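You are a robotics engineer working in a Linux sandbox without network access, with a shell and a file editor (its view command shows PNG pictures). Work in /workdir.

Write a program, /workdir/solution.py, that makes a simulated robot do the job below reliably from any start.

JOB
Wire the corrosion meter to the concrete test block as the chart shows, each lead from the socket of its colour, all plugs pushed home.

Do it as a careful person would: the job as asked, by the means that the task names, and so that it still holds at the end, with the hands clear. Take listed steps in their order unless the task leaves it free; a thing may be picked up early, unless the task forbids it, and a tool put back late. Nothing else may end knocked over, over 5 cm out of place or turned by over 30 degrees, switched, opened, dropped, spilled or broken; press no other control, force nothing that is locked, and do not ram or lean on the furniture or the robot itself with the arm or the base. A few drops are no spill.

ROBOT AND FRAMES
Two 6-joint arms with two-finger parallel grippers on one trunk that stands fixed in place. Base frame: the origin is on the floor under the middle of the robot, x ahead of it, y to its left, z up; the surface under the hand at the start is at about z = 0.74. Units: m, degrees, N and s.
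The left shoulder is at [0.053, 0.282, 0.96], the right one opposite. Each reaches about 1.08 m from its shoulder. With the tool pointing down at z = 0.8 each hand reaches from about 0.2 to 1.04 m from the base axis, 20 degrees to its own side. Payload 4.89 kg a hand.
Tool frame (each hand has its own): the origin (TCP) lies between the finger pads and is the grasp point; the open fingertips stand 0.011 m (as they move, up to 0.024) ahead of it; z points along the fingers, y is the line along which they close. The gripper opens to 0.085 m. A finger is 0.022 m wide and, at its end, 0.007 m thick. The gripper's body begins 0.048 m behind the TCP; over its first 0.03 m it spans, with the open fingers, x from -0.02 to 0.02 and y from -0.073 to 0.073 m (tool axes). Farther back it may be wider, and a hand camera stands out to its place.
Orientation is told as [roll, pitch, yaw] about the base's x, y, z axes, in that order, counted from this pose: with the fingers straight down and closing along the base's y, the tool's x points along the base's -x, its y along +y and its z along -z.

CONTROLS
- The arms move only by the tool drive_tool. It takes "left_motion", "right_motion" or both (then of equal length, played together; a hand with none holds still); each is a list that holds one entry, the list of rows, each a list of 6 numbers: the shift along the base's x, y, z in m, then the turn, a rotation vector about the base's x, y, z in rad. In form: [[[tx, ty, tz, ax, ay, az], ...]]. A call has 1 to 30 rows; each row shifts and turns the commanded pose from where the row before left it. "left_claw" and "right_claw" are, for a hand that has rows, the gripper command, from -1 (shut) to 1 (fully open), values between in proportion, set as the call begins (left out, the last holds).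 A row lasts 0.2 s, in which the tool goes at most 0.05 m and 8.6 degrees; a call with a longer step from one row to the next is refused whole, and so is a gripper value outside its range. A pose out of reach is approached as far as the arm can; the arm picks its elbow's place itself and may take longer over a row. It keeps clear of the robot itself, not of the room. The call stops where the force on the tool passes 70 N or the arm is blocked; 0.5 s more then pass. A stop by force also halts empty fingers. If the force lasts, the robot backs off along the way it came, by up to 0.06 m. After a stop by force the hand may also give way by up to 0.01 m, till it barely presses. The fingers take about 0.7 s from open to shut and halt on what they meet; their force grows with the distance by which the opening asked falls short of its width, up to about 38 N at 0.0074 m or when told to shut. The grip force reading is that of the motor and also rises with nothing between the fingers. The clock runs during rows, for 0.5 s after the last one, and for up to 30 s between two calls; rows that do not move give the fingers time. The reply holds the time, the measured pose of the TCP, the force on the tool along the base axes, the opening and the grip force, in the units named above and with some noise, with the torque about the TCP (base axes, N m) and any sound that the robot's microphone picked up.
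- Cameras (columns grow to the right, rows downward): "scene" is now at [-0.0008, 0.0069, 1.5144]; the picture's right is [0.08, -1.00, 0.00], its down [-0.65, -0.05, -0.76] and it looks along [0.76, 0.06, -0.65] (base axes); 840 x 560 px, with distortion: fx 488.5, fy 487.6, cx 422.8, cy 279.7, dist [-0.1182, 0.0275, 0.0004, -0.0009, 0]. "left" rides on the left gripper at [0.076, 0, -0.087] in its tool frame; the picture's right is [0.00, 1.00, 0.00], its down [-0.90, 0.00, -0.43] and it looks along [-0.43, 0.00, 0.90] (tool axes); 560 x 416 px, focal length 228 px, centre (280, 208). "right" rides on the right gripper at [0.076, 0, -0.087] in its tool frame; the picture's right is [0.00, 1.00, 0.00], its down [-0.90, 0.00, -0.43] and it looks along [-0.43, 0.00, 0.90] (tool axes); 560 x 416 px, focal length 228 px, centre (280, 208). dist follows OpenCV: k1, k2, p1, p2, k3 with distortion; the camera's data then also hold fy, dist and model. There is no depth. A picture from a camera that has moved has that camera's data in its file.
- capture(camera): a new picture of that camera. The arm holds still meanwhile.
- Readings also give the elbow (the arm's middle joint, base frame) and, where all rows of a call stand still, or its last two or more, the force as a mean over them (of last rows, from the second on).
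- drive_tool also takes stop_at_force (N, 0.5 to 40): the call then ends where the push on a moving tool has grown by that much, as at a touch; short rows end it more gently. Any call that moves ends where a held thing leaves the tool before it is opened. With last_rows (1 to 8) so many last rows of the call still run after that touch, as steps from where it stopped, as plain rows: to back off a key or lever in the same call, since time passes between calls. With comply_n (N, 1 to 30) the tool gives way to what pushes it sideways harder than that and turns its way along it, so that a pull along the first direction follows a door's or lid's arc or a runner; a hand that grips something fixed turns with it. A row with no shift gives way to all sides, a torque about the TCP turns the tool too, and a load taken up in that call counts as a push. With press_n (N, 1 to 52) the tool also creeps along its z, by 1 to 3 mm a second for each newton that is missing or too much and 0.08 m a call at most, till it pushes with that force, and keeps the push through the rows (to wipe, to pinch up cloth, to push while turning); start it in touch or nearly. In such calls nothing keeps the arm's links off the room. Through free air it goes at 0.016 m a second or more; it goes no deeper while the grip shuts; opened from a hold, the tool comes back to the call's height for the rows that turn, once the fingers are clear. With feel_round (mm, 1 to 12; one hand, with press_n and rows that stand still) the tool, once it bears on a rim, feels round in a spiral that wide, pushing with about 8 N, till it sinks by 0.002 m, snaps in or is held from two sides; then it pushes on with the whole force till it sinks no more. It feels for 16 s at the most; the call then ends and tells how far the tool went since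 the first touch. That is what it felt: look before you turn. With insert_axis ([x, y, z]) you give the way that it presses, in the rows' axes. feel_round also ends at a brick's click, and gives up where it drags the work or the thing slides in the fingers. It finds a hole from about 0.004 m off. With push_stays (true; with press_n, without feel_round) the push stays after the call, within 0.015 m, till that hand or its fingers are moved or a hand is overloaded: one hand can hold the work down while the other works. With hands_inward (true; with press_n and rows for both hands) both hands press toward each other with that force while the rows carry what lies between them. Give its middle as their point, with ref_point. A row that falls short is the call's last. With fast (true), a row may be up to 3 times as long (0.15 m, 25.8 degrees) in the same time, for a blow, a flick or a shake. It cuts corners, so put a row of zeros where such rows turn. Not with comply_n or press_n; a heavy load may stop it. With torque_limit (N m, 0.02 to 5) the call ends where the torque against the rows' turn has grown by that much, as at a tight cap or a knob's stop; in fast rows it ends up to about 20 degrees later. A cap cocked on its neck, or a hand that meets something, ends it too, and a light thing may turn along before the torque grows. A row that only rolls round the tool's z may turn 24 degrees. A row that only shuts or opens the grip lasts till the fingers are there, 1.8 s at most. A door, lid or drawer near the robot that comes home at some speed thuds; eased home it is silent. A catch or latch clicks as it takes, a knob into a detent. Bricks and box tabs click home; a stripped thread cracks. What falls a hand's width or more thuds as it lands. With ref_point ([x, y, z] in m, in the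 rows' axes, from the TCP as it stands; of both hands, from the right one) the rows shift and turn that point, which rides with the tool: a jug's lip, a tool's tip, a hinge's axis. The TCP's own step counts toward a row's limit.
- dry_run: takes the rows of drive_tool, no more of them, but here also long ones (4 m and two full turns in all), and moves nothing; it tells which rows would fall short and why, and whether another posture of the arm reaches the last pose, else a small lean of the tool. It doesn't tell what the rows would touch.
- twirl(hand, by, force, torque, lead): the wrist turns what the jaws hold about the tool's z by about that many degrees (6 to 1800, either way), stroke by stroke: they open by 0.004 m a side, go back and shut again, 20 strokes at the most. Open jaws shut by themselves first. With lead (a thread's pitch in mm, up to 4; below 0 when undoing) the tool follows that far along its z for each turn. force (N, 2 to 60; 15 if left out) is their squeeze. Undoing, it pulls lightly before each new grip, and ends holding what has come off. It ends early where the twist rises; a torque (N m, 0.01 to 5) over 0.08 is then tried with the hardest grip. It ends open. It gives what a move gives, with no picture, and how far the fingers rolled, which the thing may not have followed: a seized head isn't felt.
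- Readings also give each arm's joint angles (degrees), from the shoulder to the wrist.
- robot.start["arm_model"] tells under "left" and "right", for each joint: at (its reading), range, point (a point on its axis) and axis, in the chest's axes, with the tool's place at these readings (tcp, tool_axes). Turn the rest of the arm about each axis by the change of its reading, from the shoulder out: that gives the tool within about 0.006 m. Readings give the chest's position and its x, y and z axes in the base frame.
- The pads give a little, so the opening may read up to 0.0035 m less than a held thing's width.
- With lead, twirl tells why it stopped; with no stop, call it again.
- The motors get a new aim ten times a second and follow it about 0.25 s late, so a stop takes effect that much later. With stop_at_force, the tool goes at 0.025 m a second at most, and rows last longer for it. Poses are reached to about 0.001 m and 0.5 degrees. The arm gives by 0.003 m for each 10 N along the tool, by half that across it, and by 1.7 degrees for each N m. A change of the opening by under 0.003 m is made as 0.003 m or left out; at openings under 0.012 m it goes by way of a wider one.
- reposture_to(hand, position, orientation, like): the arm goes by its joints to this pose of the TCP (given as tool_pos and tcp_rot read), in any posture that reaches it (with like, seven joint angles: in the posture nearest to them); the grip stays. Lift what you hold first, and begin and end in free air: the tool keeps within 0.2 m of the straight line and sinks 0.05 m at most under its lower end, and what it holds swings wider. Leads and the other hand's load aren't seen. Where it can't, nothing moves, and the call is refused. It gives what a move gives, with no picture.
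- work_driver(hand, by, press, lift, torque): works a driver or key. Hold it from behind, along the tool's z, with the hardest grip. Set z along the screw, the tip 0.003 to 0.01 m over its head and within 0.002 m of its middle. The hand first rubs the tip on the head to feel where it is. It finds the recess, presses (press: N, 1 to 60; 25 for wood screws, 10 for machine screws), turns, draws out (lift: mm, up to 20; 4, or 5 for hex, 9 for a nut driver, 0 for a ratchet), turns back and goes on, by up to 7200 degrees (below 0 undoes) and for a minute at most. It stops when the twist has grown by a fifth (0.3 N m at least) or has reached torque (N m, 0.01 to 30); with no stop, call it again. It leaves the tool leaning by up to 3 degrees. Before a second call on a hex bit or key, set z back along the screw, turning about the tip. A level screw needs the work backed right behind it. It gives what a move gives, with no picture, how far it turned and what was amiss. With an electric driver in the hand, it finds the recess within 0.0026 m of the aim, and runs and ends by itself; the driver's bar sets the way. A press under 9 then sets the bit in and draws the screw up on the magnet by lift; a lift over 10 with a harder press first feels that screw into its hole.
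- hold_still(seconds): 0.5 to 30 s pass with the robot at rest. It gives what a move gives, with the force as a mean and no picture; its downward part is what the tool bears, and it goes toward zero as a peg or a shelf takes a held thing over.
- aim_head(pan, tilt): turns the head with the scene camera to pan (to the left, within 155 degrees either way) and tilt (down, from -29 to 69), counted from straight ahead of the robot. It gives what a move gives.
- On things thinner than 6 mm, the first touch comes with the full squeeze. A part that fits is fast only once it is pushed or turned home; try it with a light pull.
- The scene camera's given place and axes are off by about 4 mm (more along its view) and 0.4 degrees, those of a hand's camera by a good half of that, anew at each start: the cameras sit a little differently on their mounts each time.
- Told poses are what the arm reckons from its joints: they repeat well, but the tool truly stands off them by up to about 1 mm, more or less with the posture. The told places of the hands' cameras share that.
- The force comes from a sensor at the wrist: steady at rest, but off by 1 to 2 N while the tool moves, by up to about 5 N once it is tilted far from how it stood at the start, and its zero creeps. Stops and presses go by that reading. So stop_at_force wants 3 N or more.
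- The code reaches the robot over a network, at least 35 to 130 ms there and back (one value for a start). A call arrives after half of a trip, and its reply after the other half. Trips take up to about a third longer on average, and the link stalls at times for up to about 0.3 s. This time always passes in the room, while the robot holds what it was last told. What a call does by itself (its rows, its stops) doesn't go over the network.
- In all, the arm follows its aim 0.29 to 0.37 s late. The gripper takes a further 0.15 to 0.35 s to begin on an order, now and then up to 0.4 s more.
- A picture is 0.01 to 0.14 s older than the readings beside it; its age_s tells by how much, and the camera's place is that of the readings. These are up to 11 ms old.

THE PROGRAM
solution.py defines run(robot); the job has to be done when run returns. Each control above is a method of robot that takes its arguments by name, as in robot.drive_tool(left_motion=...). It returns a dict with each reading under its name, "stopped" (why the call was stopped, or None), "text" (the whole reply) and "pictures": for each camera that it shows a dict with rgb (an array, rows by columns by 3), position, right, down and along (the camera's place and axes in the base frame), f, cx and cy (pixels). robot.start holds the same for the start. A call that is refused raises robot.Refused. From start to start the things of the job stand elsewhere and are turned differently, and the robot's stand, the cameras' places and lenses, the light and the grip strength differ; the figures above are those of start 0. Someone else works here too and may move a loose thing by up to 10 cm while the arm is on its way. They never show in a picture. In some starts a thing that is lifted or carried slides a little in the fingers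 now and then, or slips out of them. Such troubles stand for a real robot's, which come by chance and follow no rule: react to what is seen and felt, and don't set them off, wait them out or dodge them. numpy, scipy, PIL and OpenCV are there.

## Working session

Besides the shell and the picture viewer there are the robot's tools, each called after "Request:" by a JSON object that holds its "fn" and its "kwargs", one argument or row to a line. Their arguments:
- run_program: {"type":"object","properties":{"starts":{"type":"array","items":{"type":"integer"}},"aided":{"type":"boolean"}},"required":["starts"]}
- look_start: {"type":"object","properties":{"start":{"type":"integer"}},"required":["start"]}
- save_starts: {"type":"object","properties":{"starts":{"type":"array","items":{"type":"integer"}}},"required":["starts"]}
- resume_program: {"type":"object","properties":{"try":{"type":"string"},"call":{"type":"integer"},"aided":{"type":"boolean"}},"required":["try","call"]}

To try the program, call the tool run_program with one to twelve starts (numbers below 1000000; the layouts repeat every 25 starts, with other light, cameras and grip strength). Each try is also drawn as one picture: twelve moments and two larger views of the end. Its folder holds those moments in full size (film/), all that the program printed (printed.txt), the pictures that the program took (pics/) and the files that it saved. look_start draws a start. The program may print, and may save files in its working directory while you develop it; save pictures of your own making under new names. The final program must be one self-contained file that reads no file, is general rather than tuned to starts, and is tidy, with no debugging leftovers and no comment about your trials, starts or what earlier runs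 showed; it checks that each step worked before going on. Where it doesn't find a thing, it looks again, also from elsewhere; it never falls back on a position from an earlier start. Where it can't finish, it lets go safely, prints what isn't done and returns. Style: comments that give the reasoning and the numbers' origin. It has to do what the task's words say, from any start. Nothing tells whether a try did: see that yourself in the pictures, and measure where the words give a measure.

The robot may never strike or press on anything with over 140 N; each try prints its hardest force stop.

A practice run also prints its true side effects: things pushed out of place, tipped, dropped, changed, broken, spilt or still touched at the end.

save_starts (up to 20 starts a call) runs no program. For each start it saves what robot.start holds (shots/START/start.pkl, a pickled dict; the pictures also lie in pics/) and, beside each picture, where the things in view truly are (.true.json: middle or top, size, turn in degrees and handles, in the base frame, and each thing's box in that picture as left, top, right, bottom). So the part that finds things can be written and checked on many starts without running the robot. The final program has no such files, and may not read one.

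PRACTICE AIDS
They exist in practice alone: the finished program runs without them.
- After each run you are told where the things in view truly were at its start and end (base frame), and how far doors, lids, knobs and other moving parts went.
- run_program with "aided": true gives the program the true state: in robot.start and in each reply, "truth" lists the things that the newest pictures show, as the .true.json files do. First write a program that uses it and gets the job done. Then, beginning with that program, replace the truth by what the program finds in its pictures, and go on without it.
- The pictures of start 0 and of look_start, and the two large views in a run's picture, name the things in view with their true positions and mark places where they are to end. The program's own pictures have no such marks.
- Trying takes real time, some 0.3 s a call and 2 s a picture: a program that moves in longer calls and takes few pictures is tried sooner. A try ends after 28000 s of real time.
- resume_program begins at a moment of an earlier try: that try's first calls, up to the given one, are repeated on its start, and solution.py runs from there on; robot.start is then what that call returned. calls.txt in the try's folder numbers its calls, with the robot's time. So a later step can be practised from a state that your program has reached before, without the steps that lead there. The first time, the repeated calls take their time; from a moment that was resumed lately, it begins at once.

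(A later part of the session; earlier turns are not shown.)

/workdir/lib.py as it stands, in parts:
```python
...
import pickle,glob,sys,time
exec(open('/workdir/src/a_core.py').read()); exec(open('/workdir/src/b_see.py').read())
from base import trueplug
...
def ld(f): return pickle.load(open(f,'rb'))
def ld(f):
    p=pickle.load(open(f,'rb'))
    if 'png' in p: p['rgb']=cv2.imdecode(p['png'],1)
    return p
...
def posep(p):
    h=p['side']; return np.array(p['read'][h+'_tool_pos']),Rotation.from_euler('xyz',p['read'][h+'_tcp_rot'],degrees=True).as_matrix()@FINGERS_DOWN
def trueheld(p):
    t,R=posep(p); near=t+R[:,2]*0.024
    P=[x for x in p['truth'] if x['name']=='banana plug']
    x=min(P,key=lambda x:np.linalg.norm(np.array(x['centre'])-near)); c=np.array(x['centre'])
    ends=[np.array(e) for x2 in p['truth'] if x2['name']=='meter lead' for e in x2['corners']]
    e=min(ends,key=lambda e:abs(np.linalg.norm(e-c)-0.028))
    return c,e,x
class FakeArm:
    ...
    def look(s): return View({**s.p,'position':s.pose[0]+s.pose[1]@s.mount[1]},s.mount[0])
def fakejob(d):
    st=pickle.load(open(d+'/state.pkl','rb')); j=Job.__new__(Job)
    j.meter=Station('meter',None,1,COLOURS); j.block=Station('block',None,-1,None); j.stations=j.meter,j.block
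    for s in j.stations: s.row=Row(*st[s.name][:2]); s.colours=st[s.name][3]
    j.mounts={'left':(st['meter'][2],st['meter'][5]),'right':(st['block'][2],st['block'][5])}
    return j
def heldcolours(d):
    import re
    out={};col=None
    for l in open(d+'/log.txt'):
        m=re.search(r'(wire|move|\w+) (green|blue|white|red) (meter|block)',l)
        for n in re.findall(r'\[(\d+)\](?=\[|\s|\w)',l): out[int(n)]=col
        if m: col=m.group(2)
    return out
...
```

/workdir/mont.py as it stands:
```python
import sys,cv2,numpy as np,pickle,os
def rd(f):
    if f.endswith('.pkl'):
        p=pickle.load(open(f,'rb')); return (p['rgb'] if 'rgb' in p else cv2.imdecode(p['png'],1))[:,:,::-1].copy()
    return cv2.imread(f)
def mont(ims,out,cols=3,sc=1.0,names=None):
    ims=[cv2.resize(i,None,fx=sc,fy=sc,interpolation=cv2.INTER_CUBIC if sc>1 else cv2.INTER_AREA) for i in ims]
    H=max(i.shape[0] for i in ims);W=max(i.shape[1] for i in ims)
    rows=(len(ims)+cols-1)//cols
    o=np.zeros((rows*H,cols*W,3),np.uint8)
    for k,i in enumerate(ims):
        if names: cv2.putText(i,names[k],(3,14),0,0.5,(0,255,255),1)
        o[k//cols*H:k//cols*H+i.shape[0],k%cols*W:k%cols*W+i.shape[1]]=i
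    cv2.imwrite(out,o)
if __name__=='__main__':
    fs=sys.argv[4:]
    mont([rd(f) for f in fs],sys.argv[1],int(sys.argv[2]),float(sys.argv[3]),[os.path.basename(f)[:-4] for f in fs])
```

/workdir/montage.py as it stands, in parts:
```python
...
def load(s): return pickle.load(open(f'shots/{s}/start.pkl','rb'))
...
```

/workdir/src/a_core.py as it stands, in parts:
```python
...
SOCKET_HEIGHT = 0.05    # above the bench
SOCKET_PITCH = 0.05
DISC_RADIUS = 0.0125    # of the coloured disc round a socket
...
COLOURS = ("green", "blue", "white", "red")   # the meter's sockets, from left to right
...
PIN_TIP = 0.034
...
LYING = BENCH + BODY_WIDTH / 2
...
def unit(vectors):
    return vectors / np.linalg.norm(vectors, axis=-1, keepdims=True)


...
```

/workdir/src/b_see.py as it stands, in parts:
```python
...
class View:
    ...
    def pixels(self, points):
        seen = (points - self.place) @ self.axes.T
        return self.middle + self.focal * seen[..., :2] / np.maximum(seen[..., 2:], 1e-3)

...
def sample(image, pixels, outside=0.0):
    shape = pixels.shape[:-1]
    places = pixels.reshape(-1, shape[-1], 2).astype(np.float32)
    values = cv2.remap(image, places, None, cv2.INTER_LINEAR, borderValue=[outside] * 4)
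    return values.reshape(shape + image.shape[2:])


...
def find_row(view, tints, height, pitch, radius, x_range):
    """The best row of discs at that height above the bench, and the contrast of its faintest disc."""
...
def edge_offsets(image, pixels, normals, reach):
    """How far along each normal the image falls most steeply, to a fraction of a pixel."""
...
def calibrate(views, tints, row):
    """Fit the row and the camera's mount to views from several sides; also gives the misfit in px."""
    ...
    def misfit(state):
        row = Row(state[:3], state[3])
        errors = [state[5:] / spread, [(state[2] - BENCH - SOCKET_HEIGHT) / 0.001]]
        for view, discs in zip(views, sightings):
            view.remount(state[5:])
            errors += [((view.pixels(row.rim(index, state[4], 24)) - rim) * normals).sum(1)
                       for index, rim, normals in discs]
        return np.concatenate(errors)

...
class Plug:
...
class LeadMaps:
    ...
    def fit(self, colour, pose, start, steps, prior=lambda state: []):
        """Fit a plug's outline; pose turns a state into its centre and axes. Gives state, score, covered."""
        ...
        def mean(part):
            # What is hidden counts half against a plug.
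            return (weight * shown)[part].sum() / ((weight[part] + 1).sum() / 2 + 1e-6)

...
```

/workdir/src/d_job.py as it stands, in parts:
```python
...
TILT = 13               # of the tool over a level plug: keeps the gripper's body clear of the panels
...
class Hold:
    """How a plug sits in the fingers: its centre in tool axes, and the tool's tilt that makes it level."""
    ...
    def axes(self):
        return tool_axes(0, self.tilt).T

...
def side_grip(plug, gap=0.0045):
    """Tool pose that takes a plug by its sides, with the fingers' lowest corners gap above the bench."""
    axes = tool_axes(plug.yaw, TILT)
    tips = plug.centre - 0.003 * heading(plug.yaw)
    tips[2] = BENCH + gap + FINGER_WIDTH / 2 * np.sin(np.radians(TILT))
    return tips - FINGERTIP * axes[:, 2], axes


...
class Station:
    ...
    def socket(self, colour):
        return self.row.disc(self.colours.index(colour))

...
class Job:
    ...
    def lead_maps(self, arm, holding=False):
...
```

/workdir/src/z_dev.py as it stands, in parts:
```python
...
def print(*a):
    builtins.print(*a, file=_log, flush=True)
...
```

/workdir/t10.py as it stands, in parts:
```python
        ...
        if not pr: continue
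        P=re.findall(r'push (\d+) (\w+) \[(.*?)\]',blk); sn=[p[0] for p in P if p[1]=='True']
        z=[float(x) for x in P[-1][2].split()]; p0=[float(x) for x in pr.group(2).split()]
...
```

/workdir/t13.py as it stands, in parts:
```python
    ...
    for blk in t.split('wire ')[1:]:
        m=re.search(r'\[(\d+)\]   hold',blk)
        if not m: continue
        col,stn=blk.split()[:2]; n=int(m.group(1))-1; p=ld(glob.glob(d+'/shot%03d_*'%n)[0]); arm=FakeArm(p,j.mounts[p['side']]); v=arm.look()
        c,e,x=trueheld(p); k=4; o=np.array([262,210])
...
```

View /workdir/v/a.png

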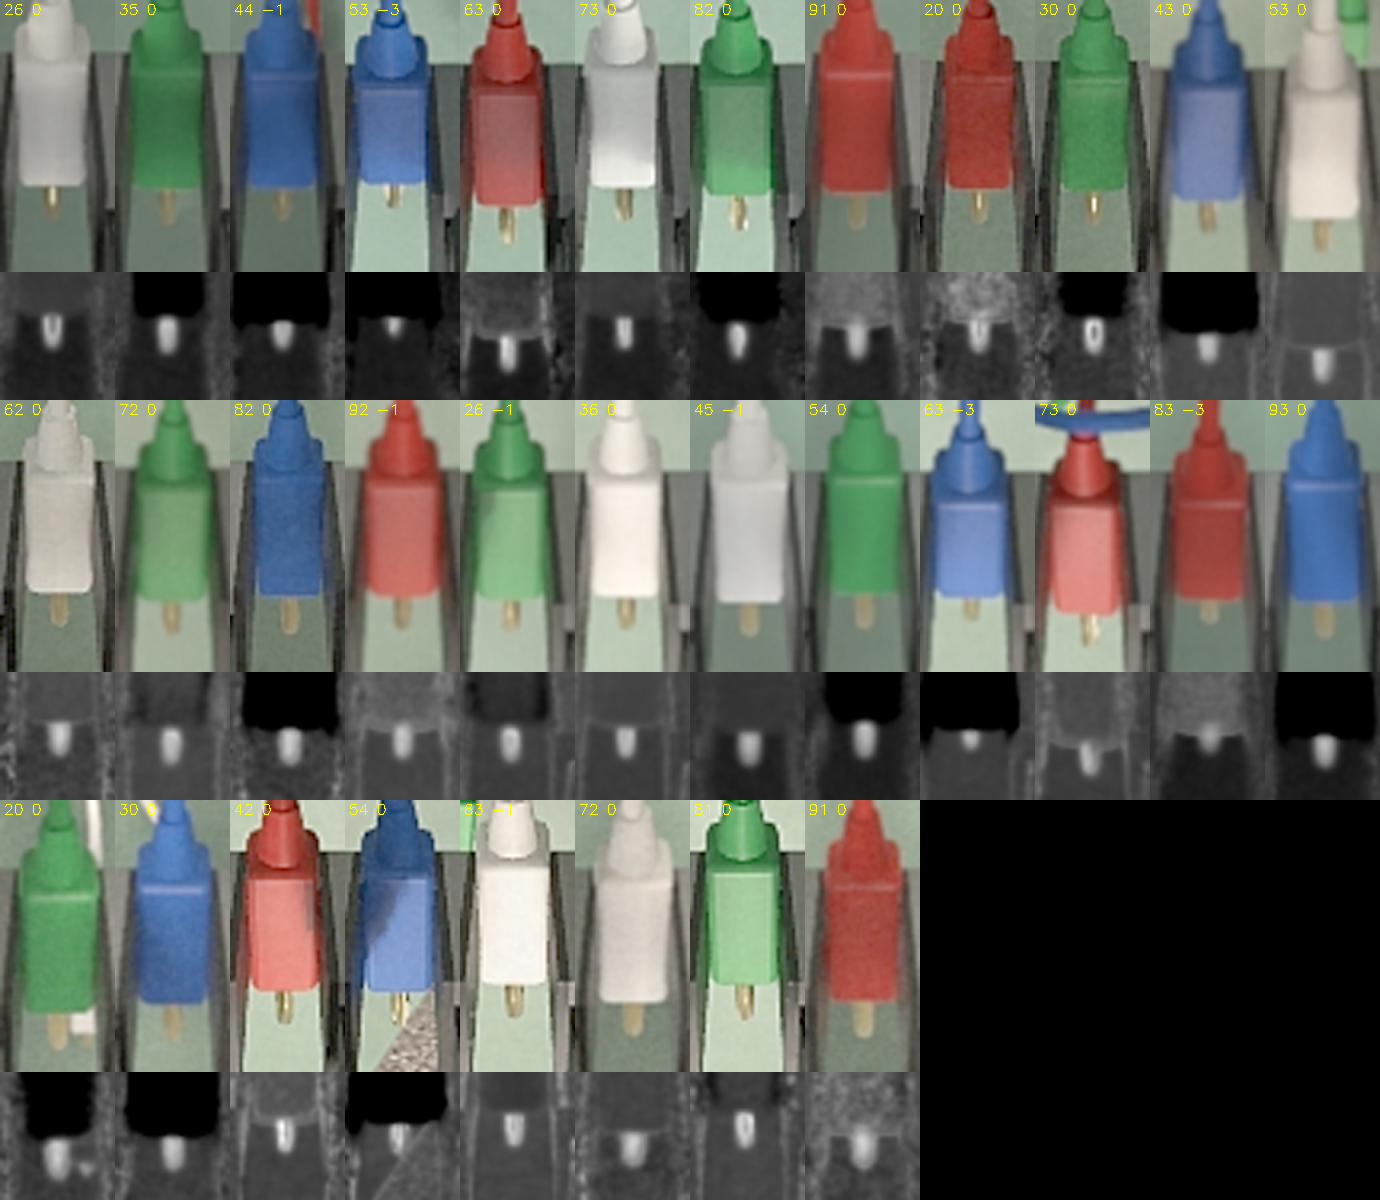

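```bash
cd /workdir && cat > t14.py <<'E'
from lib import *
import re,os
rows=[]
def nominal():
    pl=Plug('red',np.array([0,0,LYING]),0); pos,ax=side_grip(pl); return Hold((pl.centre-pos)@ax,TILT)
for d in sorted(glob.glob('runs/009*')):
    j=fakejob(d); t=open(d+'/log.txt').read()
    for blk in t.split('wire ')[1:]:
        m=re.search(r'\[(\d+)\]   hold',blk)
        if not m: continue
        col,stn=blk.split()[:2]; n=int(m.group(1))-1; p=ld(glob.glob(d+'/shot%03d_*'%n)[0]); arm=FakeArm(p,j.mounts[p['side']]); v=arm.look()
        pos,ax=arm.pose; h=nominal(); maps=j.lead_maps(arm,True)
        def moved(s): return Hold(h.centre+h.axes@s[:3],h.tilt-s[3])
        sp=np.array([0.003,0.001,0.001,3])
        s,score,cov=maps.fit(col,lambda s:(pos+ax@moved(s).centre,ax@moved(s).axes),np.zeros(4),sp,lambda s:1.5*s/sp)
        H=moved(s); c=pos+ax@H.centre; A=ax@H.axes
        down=np.array([[0,1.]])
        e=v.pixels(c+np.array([[0.0155,y,0.006] for y in(-0.004,0.004)])@A.T)
        diff=(sample(v.rgb,(e-(0,4))[None])-sample(v.rgb,(e+(0,5))[None]))[0].mean(0)
        o=edge_offsets(v.rgb@diff,e,np.repeat(down,2,0),3); front=(e[:,1]+o).mean()
        gold=v.rgb@np.float32([0.8,0.2,-1])/(v.rgb.mean(2)+20)
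        gold=np.minimum(v.log[...,0],v.log[...,1])-v.log[...,2]
        tp=v.pixels(c+A@(PIN_TIP,0,0)); 
        q=np.array([[tp[0]+dx,front+9] for dx in(-0.7,0,0.7)])
        tip=(q[:,1]+edge_offsets(gold,q,np.repeat(down,3,0),5)).mean()
        # truth
        pr=ld(glob.glob(d+'/shot%03d_*'%n)[0]); 
        T=[]
        for k in (0,1,2):
            pp=ld(glob.glob(d+'/shot%03d_*'%(n+k))[0]); cc,ee,_=trueheld(pp); P,R=posep(pp); dd=(cc-ee); 
            T.append(np.r_[((cc-P)@R-h.centre)@h.axes*1e3,np.degrees(np.arcsin(((unit(dd)@R)@h.axes)[2]))])
        T=np.array(T); Tm=np.median(T,0) if np.ptp(T[:,3])>8 else T.mean(0)
        P=re.findall(r'push (\d+) (\w+) \[(.*?)\]',blk); sn=[int(x[0]) for x in P if x[1]=='True']
        f0=v.pixels(pos+ax@(h.centre+h.axes@(0.0155,0,0.006)))[1]; t0=v.pixels(pos+ax@h.tip)[1]
        rows.append((d[-2:],n,col,stn,score,s,front-f0,tip-t0,Tm,sn[0] if sn else 99,cov))
        print(d[-2:],n,col[:3],stn[0],'s%.2f'%score,(s*(1e3,1e3,1e3,1)).round(1),'front %.1f pin %.1f'%(front-f0,tip-t0-front+f0),Tm.round(1),rows[-1][-2],'%.2f'%cov)
pickle.dump(rows,open('v/rows.pkl','wb'))
E
python3 t14.py
```

```text
10 23 whi m s0.90 [ 2.1  0.2 -1.5 -4.1] front -1.7 pin 1.2 [5.1 0.1 0.  0.1] 34 0.00
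10 33 red b s0.88 [-1.3 -0.9  1.  -1. ] front -0.8 pin 1.8 [ 1.5  0.1  0.2 -0.7] 34 0.00
10 42 blu b s0.91 [-0.7 -1.   1.4  0.4] front 0.8 pin 1.6 [2.3 0.1 0.4 0.1] 28 0.00
10 52 gre m s0.77 [ 1.1  0.2  1.  -1.9] front 1.9 pin 2.2 [ 7.5 -0.1  1.1  1.1] 15 0.00
10 61 blu m s0.84 [-0.1  0.3  0.  -3.9] front -1.8 pin 1.4 [ 6.4  0.1  0.1 -0.1] 15 0.00
10 70 gre b s0.90 [ 1.4 -1.   2.   1.6] front 3.8 pin 2.9 [ 3.  -0.1  1.9  0.1] 15 0.00
10 79 whi b s0.89 [ 0.6 -0.8 -0.1  0.8] front 0.7 pin 1.4 [ 1.6 -0.2  0.6  0.2] 22 0.00
10 88 red m s0.81 [-0.4  0.3  0.2 -4.4] front -1.9 pin 1.1 [ 6.8 -0.  -0.7 -1.5] 22 0.00
11 26 blu b s0.84 [-0.3 -0.2  1.2 -1.5] front -0.0 pin 1.3 [ 3.8 -0.2  0.5  0.1] 34 0.00
11 39 whi b s0.83 [3.1 0.1 0.5 0.4] front 3.4 pin 1.3 [ 4.  -0.4  2.1  1.5] 22 0.00
11 50 gre m s0.87 [-1.6 -0.4  0.4 -2.6] front -1.7 pin 1.4 [ 2.3 -0.7 -0.9 -0.3] 15 0.00
11 59 blu m s0.85 [ 0.2 -0.4  1.1 -1.5] front 1.0 pin 0.9 [ 3.  -0.1  0.9  0. ] 28 0.00
11 68 gre b s0.91 [ 1.  -0.2  1.4  0.6] front 1.9 pin 3.0 [ 4.6 -0.3  1.3  1.8] 22 0.00
11 77 red b s0.80 [ 1.8 -0.1  1.8  0.1] front 3.4 pin 2.4 [ 4.1 -0.4  2.3  0.8] 15 0.00
11 86 whi m s0.94 [ 4.2 -0.2 -0.5  0.3] front 2.9 pin 2.3 [ 4.3 -0.2  0.9  3.1] 15 0.00
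12 20 gre b s0.92 [ 1.  -0.6  1.9  1. ] front 4.3 pin 2.7 [ 2.1  0.4  4.  -0. ] 22 0.00
12 30 blu b s0.94 [-0.1 -0.7  1.2 -0.7] front 1.1 pin 2.5 [4.2 0.2 0.7 1.3] 15 0.00
12 42 red m s0.76 [ 1.3 -0.1  0.5 -2.6] front 1.0 pin 0.4 [ 5.6 -0.4  0.6 -0.1] 15 0.00
12 54 blu m s0.78 [ 0.7  0.1  0.7 -2.4] front 0.9 pin 0.4 [ 5.  -0.2  1.4  0.7] 15 0.00
12 63 whi m s0.89 [ 2.3  0.  -1.5 -4.6] front -1.5 pin 0.9 [ 4.3 -0.7 -0.1 -0.7] 22 0.00
12 72 whi b s0.87 [ 1.2 -0.5  0.  -0.5] front 0.7 pin 2.2 [ 3.2  0.1  0.6 -0.1] 15 0.00
12 81 gre m s0.62 [-1.3  0.   0.9 -2.9] front -0.8 pin 1.1 [ 4.1 -0.3 -0.1  0.1] 34 0.00
12 91 red b s0.89 [ 0.2 -0.6  0.9 -1. ] front 0.7 pin 3.3 [3.4 0.2 1.  0.9] 15 0.00
13 23 gre b s0.99 [ 0.4  2.2 -0.2 -0.9] front -0.5 pin 1.7 [ 4.5 -0.4  0.3  0. ] 28 0.00
13 33 whi m s0.76 [ 3.   0.7 -1.6 -3.9] front -0.9 pin 0.9 [ 2.8  0.3  0.3 -0.1] 15 0.00
13 42 red m s0.69 [-0.9  0.6  0.6 -3.4] front -0.9 pin 1.0 [ 3.1  0.1  0.1 -0.1] 15 0.00
13 51 blu b s0.92 [1.2 2.5 1.2 0.1] front 2.7 pin 1.9 [ 5.5 -0.3  0.9  1. ] 15 0.00
13 60 blu m s0.77 [-0.6  0.6  0.6 -2.5] front -0.7 pin 1.0 [ 3.6  0.3  0.  -0. ] 15 0.00
13 69 red b s0.92 [-0.3  2.4 -0.1 -1.8] front -1.5 pin 1.9 [ 4.5 -0.5 -0.4  0.1] 15 0.00
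13 78 gre m s0.64 [-0.2  0.7  1.4 -2.6] front 1.3 pin 1.0 [4.1 0.6 1.1 0.3] 15 0.00
13 87 whi b s0.92 [ 1.   2.2 -0.7 -1.3] front -0.6 pin 1.2 [ 4.9 -0.4 -0.1 -0.1] 15 0.00
14 26 whi b s0.88 [ 0.7 -0.2 -0.2  0.8] front 0.6 pin 1.0 [ 3.9  0.4 -0.2  0.2] 22 0.00
14 35 gre b s0.98 [ 1.2 -0.2  0.4  0. ] front 1.2 pin 2.1 [ 5.1  0.1 -0.2  0.6] 15 0.00
14 44 blu b s0.87 [ 0.3 -0.3  1.2 -0.5] front 1.2 pin 0.4 [ 4.1  0.3  0.5 -1.8] 28 0.00
14 53 blu m s0.80 [-0.5 -0.3  0.7 -4.6] front -2.2 pin -2.3 [ 2.5 -0.2  0.4 -6.1] 99 0.00
14 63 red m s0.77 [ 2.6 -0.4  1.6  0.2] front 4.6 pin 2.3 [ 4.7 -0.   2.   2.1] 22 0.00
14 73 whi m s0.83 [ 1.8 -0.3 -1.5 -1.2] front -1.2 pin 1.2 [ 2.7 -0.2 -0.3  0. ] 28 0.00
14 82 gre m s0.77 [ 0.  -0.2  1.3 -1.2] front 1.4 pin 1.1 [4.3 0.2 0.7 0.6] 22 0.00
14 91 red b s0.85 [ 0.7 -0.2  1.5  0.6] front 2.2 pin 2.3 [4.2 0.4 1.3 0.7] 15 0.00
t2 35 whi b s0.86 [ 1.7 -0.4 -0.7 -1.3] front 0.1 pin 1.0 [2.8 0.6 0.4 0.1] 22 0.00
t2 44 blu m s0.91 [ 0.9 -0.   0.5 -1.9] front 0.7 pin 0.6 [4.9 0.3 0.8 0.2] 34 0.00
t2 56 red m s0.85 [ 0.7  0.2  0.5 -2.7] front -0.1 pin 2.0 [4.6 0.1 0.7 0.7] 28 0.00
t2 66 blu b s0.90 [-0.  -0.4  0.9 -0.3] front 0.5 pin 2.5 [3.9 0.4 0.2 1.8] 15 0.00
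t2 75 red b s0.82 [-0.1 -0.5  1.1 -0.8] front 0.3 pin 1.9 [3.6 0.1 0.5 0.1] 28 0.00
t2 84 gre m s0.91 [ 1.5  0.1  0.9 -1.5] front 2.7 pin 1.9 [ 6.4 -0.2  1.1  1.8] 15 0.00
t2 93 whi m s0.90 [ 1.1 -0.2 -1.4 -2.5] front -1.9 pin 1.1 [ 3.4  0.2 -0.2  0. ] 15 0.00
t3 29 gre b s0.98 [ 0.2  0.6  0.2 -1.4] front -0.4 pin 2.6 [ 4.2 -0.3  0.3  0. ] 34 0.00
t3 39 blu b s0.91 [0.1 0.4 1.1 0.2] front 1.0 pin 2.9 [ 3.6 -0.1  1.3  1.6] 15 0.00
t3 51 red m s0.59 [ 0.  -0.2  0.5 -1.7] front -1.4 pin 2.2 [ 5.  -0.2 -0.9  0.8] 28 0.23
t3 69 whi m s0.80 [ 4.7 -0.4 -0.3 -2.4] front 2.8 pin 1.6 [ 4.1 -0.1  2.1  0.9] 15 0.00
t3 78 whi b s0.89 [-2.2  0.9 -0.1 -0.8] front -3.2 pin 1.2 [ 2.7  0.  -1.6 -0.9] 15 0.00
t3 87 gre m s0.70 [-0.7 -0.3  0.8 -2.5] front 0.1 pin 1.2 [ 5.  -0.2 -0.1  0.7] 28 0.00
t3 97 red b s0.86 [ 0.3  0.6  1.  -1.3] front 0.6 pin 1.8 [ 3.6 -0.6  2.   1.1] 15 0.00
t4 26 whi m s0.83 [ 0.9  0.3 -1.  -3.3] front -1.9 pin 0.4 [ 2.5 -0.3 -0.2  0.1] 28 0.00
t4 36 blu b s0.93 [-1.7 -0.4  0.9 -1.9] front -1.9 pin 1.7 [ 3.5  0.3 -0.4  0. ] 15 0.00
t4 49 red m s0.75 [ 1.3  0.4  0.8 -2.9] front 1.2 pin 1.2 [ 3.  -0.2  1.9  0.6] 15 0.00
t4 58 gre b s0.96 [ 1.4 -0.6  0.4 -1.2] front 0.7 pin 2.1 [6.1 0.2 0.  0.1] 28 0.00
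t4 68 blu m s0.76 [ 0.4  0.5  1.2 -1.7] front -0.1 pin 0.7 [ 3.9 -0.5  0.6 -0.2] 22 0.00
t4 78 gre m s0.75 [ 0.4  0.3  0.9 -2.2] front 0.7 pin 0.9 [ 4.7 -0.1  0.6  1.6] 15 0.00
t4 87 whi b s0.91 [ 2.3 -0.2  0.4  2.3] front 3.3 pin 2.2 [4.8 0.3 2.  1.9] 15 0.00
t4 96 red b s0.87 [ 1.2 -0.4  0.7 -1.6] front 1.3 pin 2.5 [ 5.6  0.3 -0.2 -1.2] 15 0.00
t6 26 gre m s0.74 [-0.4  0.   0.9 -3.1] front -0.1 pin 1.6 [ 4.   0.1 -0.  -0.7] 34 0.00
t6 36 whi m s0.89 [ 1.7  0.1 -0.9 -3. ] front -1.2 pin 1.2 [ 3.6  0.2 -0.9  0.1] 22 0.00
t6 45 whi b s0.88 [ 1.1  0.3 -0.1 -0. ] front 0.6 pin 1.7 [ 2.8 -0.6 -0.3 -0.5] 15 0.00
t6 54 gre b s0.95 [-1.8 -0.1  0.4 -1.9] front -2.9 pin 2.5 [ 2.7 -0.5 -1.  -0.7] 15 0.00
t6 63 blu m s0.77 [ 1.2  0.1  0.9 -5.4] front -0.8 pin -2.0 [ 3.3  0.1  1.  -6.6] 40 0.02
t6 73 red m s0.66 [ 3.9  0.2  1.3 -3.8] front 4.8 pin 0.5 [7.3 0.5 0.9 0.8] 34 0.00
t6 83 red b s0.86 [ 1.3 -0.   0.8 -5.9] front -0.2 pin -1.8 [ 2.9 -0.8  1.3 -6.2] 28 0.00
t6 93 blu b s0.87 [-0.7  0.   1.2 -0.2] front 0.3 pin 2.3 [ 2.6 -0.5  0.8  0.7] 22 0.00
t7 26 blu b s0.92 [-1.3  0.6  0.8 -0.9] front -1.0 pin 1.5 [ 3.3 -0.3  0.6  0. ] 34 0.00
t7 39 gre b s0.93 [1.8 0.5 1.  0.6] front 3.0 pin 2.0 [ 5.6 -0.   2.   0.8] 22 0.00
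t7 49 whi m s0.87 [ 2.2 -0.1 -1.1 -3.6] front -0.7 pin 0.5 [ 2.9 -0.1 -0.  -0.2] 15 0.00
t7 58 red b s0.89 [-0.2  0.6  0.8 -0.9] front 0.1 pin 2.0 [ 3.7 -0.2  0.9  0.9] 15 0.00
t7 67 whi b s0.88 [ 1.2  0.7 -0.8 -1.4] front -0.7 pin 1.8 [3.8 0.  0.1 0.1] 15 0.00
t7 76 blu m s0.77 [-0.   0.2  1.1 -1.7] front 0.7 pin 0.7 [ 3.8 -0.1  0.6  0.1] 15 0.00
t7 85 gre m s0.74 [ 0.1  0.3  1.  -2.3] front 1.0 pin 0.6 [ 4.3  0.1  0.6 -0.1] 34 0.00
t7 95 red m s0.80 [ 1.1  0.2  0.8 -2.5] front 0.9 pin 1.1 [ 4.2 -0.1  0.3  0.2] 15 0.00
t8 20 red b s0.89 [-0.5 -0.   0.1 -2.6] front -1.9 pin 1.9 [5.8 0.3 0.2 0.6] 28 0.00
t8 30 gre b s0.95 [-0.6  0.1  0.2 -2. ] front -1.4 pin 1.4 [5.3 0.5 0.1 0.2] 22 0.00
t8 43 blu m s0.86 [ 0.   0.4  0.6 -3.6] front -0.6 pin 1.1 [ 3.9  0.2  0.6 -0.2] 28 0.00
t8 53 whi m s0.81 [ 5.5  0.3  0.1 -1.5] front 4.6 pin 1.9 [6.2 0.2 2.3 3.1] 22 0.00
t8 62 whi b s0.89 [ 1.2  0.1 -0.8 -1.8] front -0.8 pin 1.6 [ 5.4  0.4 -0.1  0.1] 28 0.00
t8 72 gre m s0.82 [-0.3  0.3  0.7 -3.5] front -0.3 pin 1.4 [ 5.3  0.1 -0.5  1.4] 22 0.00
t8 82 blu b s0.90 [ 0.1 -0.1  0.8 -0. ] front 0.5 pin 3.3 [5.8 0.5 0.8 5.1] 34 0.00
t8 92 red m s0.79 [-0.9  0.4  0.6 -4.5] front -1.9 pin 1.3 [ 4.1  0.5 -0.2 -0.3] 15 0.00
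t9 23 gre b s0.95 [-1.7 -0.8  0.3 -2. ] front -2.6 pin 3.0 [ 3.6  0.6 -0.6  0.1] 15 0.00
t9 32 red b s0.85 [-1.5 -0.6  1.1 -0.6] front -0.5 pin 2.1 [3.5 0.9 0.2 2.7] 22 0.00
t9 41 gre m s0.76 [-0.9  0.2  0.7 -3.2] front -0.9 pin 0.9 [ 3.9 -0.  -0.4  0.5] 15 0.00
t9 50 blu b s0.91 [-1.1 -0.7  0.8 -1.8] front -1.2 pin 2.5 [ 3.7  0.6 -0.2  1.5] 22 0.00
t9 60 whi b s0.86 [ 1.7 -0.6 -0.2 -0.7] front 0.9 pin 1.5 [4.6 1.  0.2 1.3] 22 0.00
t9 69 blu m s0.68 [ 0.7 -0.1  1.  -2.5] front 0.4 pin 0.8 [ 4.9 -0.3 -0.3  0.2] 34 0.00
t9 79 whi m s0.74 [ 5.9 -0.  -0.5 -3.9] front 3.1 pin 1.5 [4.5 0.3 1.7 2.1] 22 0.00
t9 88 red m s0.76 [ 0.2  0.   0.5 -4. ] front -0.8 pin 1.1 [ 4.7 -0.  -0.4  0.2] 22 0.00
```

```bash
cd /workdir && cat > t15.py <<'E'
from lib import *
import re,os
R=[]
for d in sorted(glob.glob('runs/009*')):
    j=fakejob(d); t=open(d+'/log.txt').read(); det=open(d+'/detail.txt').read().split('\n')
    for k,blk in enumerate(t.split('wire ')[1:]):
        m=re.search(r'\[(\d+)\]   probe (\w+) \[(.*?)\] \[(.*?)\]',blk)
        if not m: continue
        col,stn=blk.split()[:2]; n=int(m.group(1)); p=ld(glob.glob(d+'/shot%03d_*'%n)[0])
        st=j.meter if stn=='meter' else j.block; s=st.socket(col); st_true=np.round(s*200)/200; st_true[2]=0.79
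        c,e,x=trueheld(p); P,Rm=posep(p)
        Pu=re.findall(r'push (\d+) (\w+) \[(.*?)\]',blk); sn=[int(x[0]) for x in Pu if x[1]=='True']
        pr=np.array(m.group(3).split(),float); F=np.array(m.group(4).split(),float); fin=np.array(Pu[-1][2].split(),float)
        i=[q for q,l in enumerate(det) if 'shot %d '%n in l][0]
        rot0=p['read'][p['side']+'_tcp_rot']; l=det[i+1]; pos1,rot1=[np.array(eval(x)) for x in re.findall(r'\[[-\d., e]+\]',l)[:2]]
        R.append((k,m.group(2)=='True',sn[0] if sn else 45,(c[0]-st_true[0])*1e3,(c[1]-st_true[1])*1e3,(c[2]-.79)*1e3,(c[2]-e[2])*1e3,(c[1]-e[1])*1e3,*(pos1-P)*1e3,*(rot1-rot0),*fin,(s[2]-.79)*1e3))
R=np.array(R,float); np.set_printoptions(precision=2)
names='k T snap x y z dz dy mx my mz droll dpitch dyaw fx fy fz rowz'.split()
print(names)
for nm,sel in (('T',R[:,1]==1),('F',R[:,1]==0),('15',R[:,2]==15),('22',R[:,2]==22),('28+',R[:,2]>=28)):
    print(nm,sel.sum(),R[sel].mean(0)); print('   sd',R[sel].std(0))
for z in (-2,-1,0,1,2): 
    sel=R[:,5].round()==z; print(z,sel.sum(),R[sel][:,1:3].mean(0) if sel.any() else '')
for x in range(-40,-33):
    sel=R[:,3].round()==x; print(x,sel.sum(),R[sel][:,1:3].mean(0) if sel.any() else '')
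E
python3 t15.py
```

```text
['k', 'T', 'snap', 'x', 'y', 'z', 'dz', 'dy', 'mx', 'my', 'mz', 'droll', 'dpitch', 'dyaw', 'fx', 'fy', 'fz', 'rowz']
T 58 [  3.67   1.    17.79 -36.17   0.05   0.22   0.28  -2.53  12.36   0.04  -0.32   0.     0.21  -0.02  18.59  -0.03   0.03  -0.01]
   sd [ 2.07  0.    4.59  0.97  1.31  0.59  0.64 14.41  0.44  0.43  0.66  0.1   0.17  0.12  0.98  0.23  0.44  0.56]
F 35 [  2.91   0.    28.43 -35.43  -0.09  -0.11  -0.17  -1.4    9.49   0.08  -0.02   0.02   0.08  -0.01  19.11  -0.17   0.76  -0.48]
   sd [2.42 0.   6.51 1.13 1.2  1.33 1.21 8.34 2.75 0.42 0.67 0.1  0.2  0.12 1.7  0.51 1.28 0.89]
15 42 [  3.88   0.95  15.   -35.88  -0.07   0.07   0.21  -3.57  12.19   0.03  -0.23  -0.     0.19  -0.04  18.25  -0.03   0.14  -0.13]
   sd [ 2.05  0.21  0.    0.93  1.45  0.7   0.56 16.81  1.31  0.4   0.68  0.08  0.17  0.13  0.86  0.24  0.56  0.57]
22 22 [  3.41   0.59  22.   -36.14   0.18   0.23   0.36  -2.09  10.66   0.05  -0.52   0.01   0.2   -0.    18.87  -0.04   0.17  -0.14]
   sd [ 2.41  0.49  0.    1.06  0.78  1.28  0.88 10.46  2.44  0.44  0.62  0.14  0.19  0.13  0.87  0.28  1.2   0.75]
28+ 29 [  2.66   0.17  31.48 -35.72  -0.03   0.03  -0.24   0.    10.45   0.09   0.05   0.02   0.09   0.    19.51  -0.2    0.64  -0.32]
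   sd [2.17 0.38 4.21 1.28 1.27 0.96 1.22 0.26 2.57 0.44 0.62 0.08 0.2  0.08 1.74 0.52 1.03 0.91]
-2 4 [ 0.   23.25]
-1 15 [ 0.33 22.8 ]
0 47 [ 0.74 20.34]
1 25 [ 0.72 23.44]
2 1 [ 0. 28.]
-40 0 
-39 0 
-38 4 [ 0.75 29.25]
-37 24 [ 0.79 21.04]
-36 34 [ 0.74 20.56]
-35 23 [ 0.35 22.39]
-34 6 [ 0.33 23.67]
```

```bash
cd /workdir && grep -h -o "'[^']*\(heard\|sound\|snap\)[^']*'" runs/009*/detail.txt | sed 's/[0-9.]\+/N/g' | sort | uniq -c | sort -rn | head; grep -h "feel_round" runs/009*/detail.txt | grep -o "'stopped.*" | sed 's/[0-9.]\+/N/g' | sort | uniq -c | cut -c1-250
cat > t16.py <<'E'
from lib import *
rows=pickle.load(open('v/rows.pkl','rb'))
A=np.array([[1,r[8][0]-4,r[8][2],r[8][3]] for r in rows]); 
for y in ([r[6] for r in rows],[r[7] for r in rows],[r[7]-r[6] for r in rows]):
    c=np.linalg.lstsq(A,y,rcond=None)[0]; print(c,np.std(A@c-y))
src=open('src/b_see.py').read()
for sig in ('0.001','0.0001'):
  exec(src.replace('SOCKET_HEIGHT) / 0.001]','SOCKET_HEIGHT) / %s]'%sig))
  E=[]
  for d in sorted(glob.glob('runs/009*')):
    j=fakejob(d); out=[]
    for st,side,tints in ((j.block,'right',('grey',)*4),(j.meter,'left',COLOURS)):
        ps=[ld(f) for f in sorted(glob.glob(d+'/shot*_%s_find.pkl'%side))]
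        vs=[FakeArm(p,(np.zeros(6),j.mounts[side][1])).look() for p in ps]
        row,c=find_row(vs[0],tints,SOCKET_HEIGHT,SOCKET_PITCH,DISC_RADIUS,(0.6,1.05))
        row,mount,mis=calibrate(vs[1:],tints,row)
        e=(row.centre-np.round(row.centre*200)/200)*1e3; E.append(np.r_[e,row.yaw,mis]); out.append(E[-1].round(2))
    print(d[-2:],*out)
  print(sig,np.mean(E,0),np.std(E,0))
E
python3 t16.py
```

```text
     92 'heard: snap'
     19 'stopped in row N (left hand): it sank and bears again, or is held from two sides; the commanded pose is now the measured one']
     16 'stopped in row N (right hand): it sank and bears again, or is held from two sides; the commanded pose is now the measured one']
[-0.5184  0.2491  1.5133  0.2075] 0.9081686026835583
[0.8714 0.1626 1.4857 0.6708] 1.1067777711299012
[ 1.3898 -0.0866 -0.0276  0.4634] 0.6478772478064734
10 [ 0.86 -0.49  1.22  0.13  0.16] [-0.5  -0.39 -1.73 -0.17  0.15]
11 [0.35 0.69 0.47 0.24 0.12] [0.94 0.71 0.39 0.15 0.08]
12 [ 0.26 -0.59  0.51  0.07  0.13] [-0.18  1.   -0.24  0.26  0.1 ]
13 [ 0.38 -2.17 -0.54  0.01  0.12] [-0.04 -0.17 -0.08 -0.3   0.11]
14 [-0.56  0.71  0.13  0.03  0.11] [-0.77  0.82 -0.1   0.09  0.07]
t2 [-0.36 -0.41 -0.11 -0.07  0.08] [-1.07  0.66 -0.5  -0.04  0.09]
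t3 [-0.31  1.53  0.06  0.21  0.1 ] [-0.29 -0.07 -0.44  0.18  0.1 ]
t4 [ 0.01 -0.34 -0.53 -0.16  0.11] [ 0.3   1.38 -1.03 -0.01  0.15]
t6 [0.8  0.74 0.62 0.   0.14] [ 0.08 -0.23  0.07  0.02  0.11]
t7 [0.16 1.57 0.21 0.21 0.1 ] [-0.03  0.9   0.04  0.07  0.09]
t8 [-0.12 -0.72 -2.41 -0.05  0.1 ] [-0.2  -0.7  -0.19 -0.21  0.11]
t9 [-0.19 -1.14 -0.08  0.15  0.15] [ 0.53  0.18 -0.21 -0.12  0.12]
0.001 [ 0.0016  0.1448 -0.1862  0.028   0.1128] [0.4895 0.8959 0.7311 0.1466 0.0242]
10 [ 0.79 -0.51  0.03  0.13  0.17] [-0.42 -0.39 -0.04 -0.18  0.16]
11 [0.33 0.69 0.01 0.24 0.12] [0.92 0.71 0.01 0.15 0.08]
12 [ 0.24 -0.59  0.01  0.07  0.14] [-0.17  1.   -0.01  0.26  0.09]
13 [ 0.4  -2.16 -0.01  0.01  0.13] [-0.04 -0.16 -0.   -0.3   0.11]
14 [-0.57  0.7   0.    0.03  0.12] [-0.77  0.81 -0.    0.09  0.07]
t2 [-0.36 -0.41 -0.   -0.07  0.08] [-1.04  0.66 -0.01 -0.04  0.1 ]
t3 [-0.31  1.53  0.    0.21  0.1 ] [-0.26 -0.07 -0.01  0.18  0.1 ]
t4 [ 0.04 -0.34 -0.01 -0.16  0.13] [ 0.35  1.38 -0.02 -0.01  0.16]
t6 [ 0.76  0.74  0.02 -0.    0.14] [ 0.08 -0.23  0.    0.03  0.1 ]
t7 [0.14 1.57 0.01 0.21 0.1 ] [-0.03  0.9   0.    0.07  0.1 ]
t8 [ 0.01 -0.72 -0.05 -0.06  0.16] [-0.19 -0.7  -0.   -0.21  0.1 ]
t9 [-0.19 -1.14 -0.    0.15  0.15] [ 0.54  0.17 -0.01 -0.12  0.11]
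0.0001 [ 0.011   0.1441 -0.0042  0.0277  0.1183] [0.474  0.8963 0.0169 0.1468 0.0276]
```

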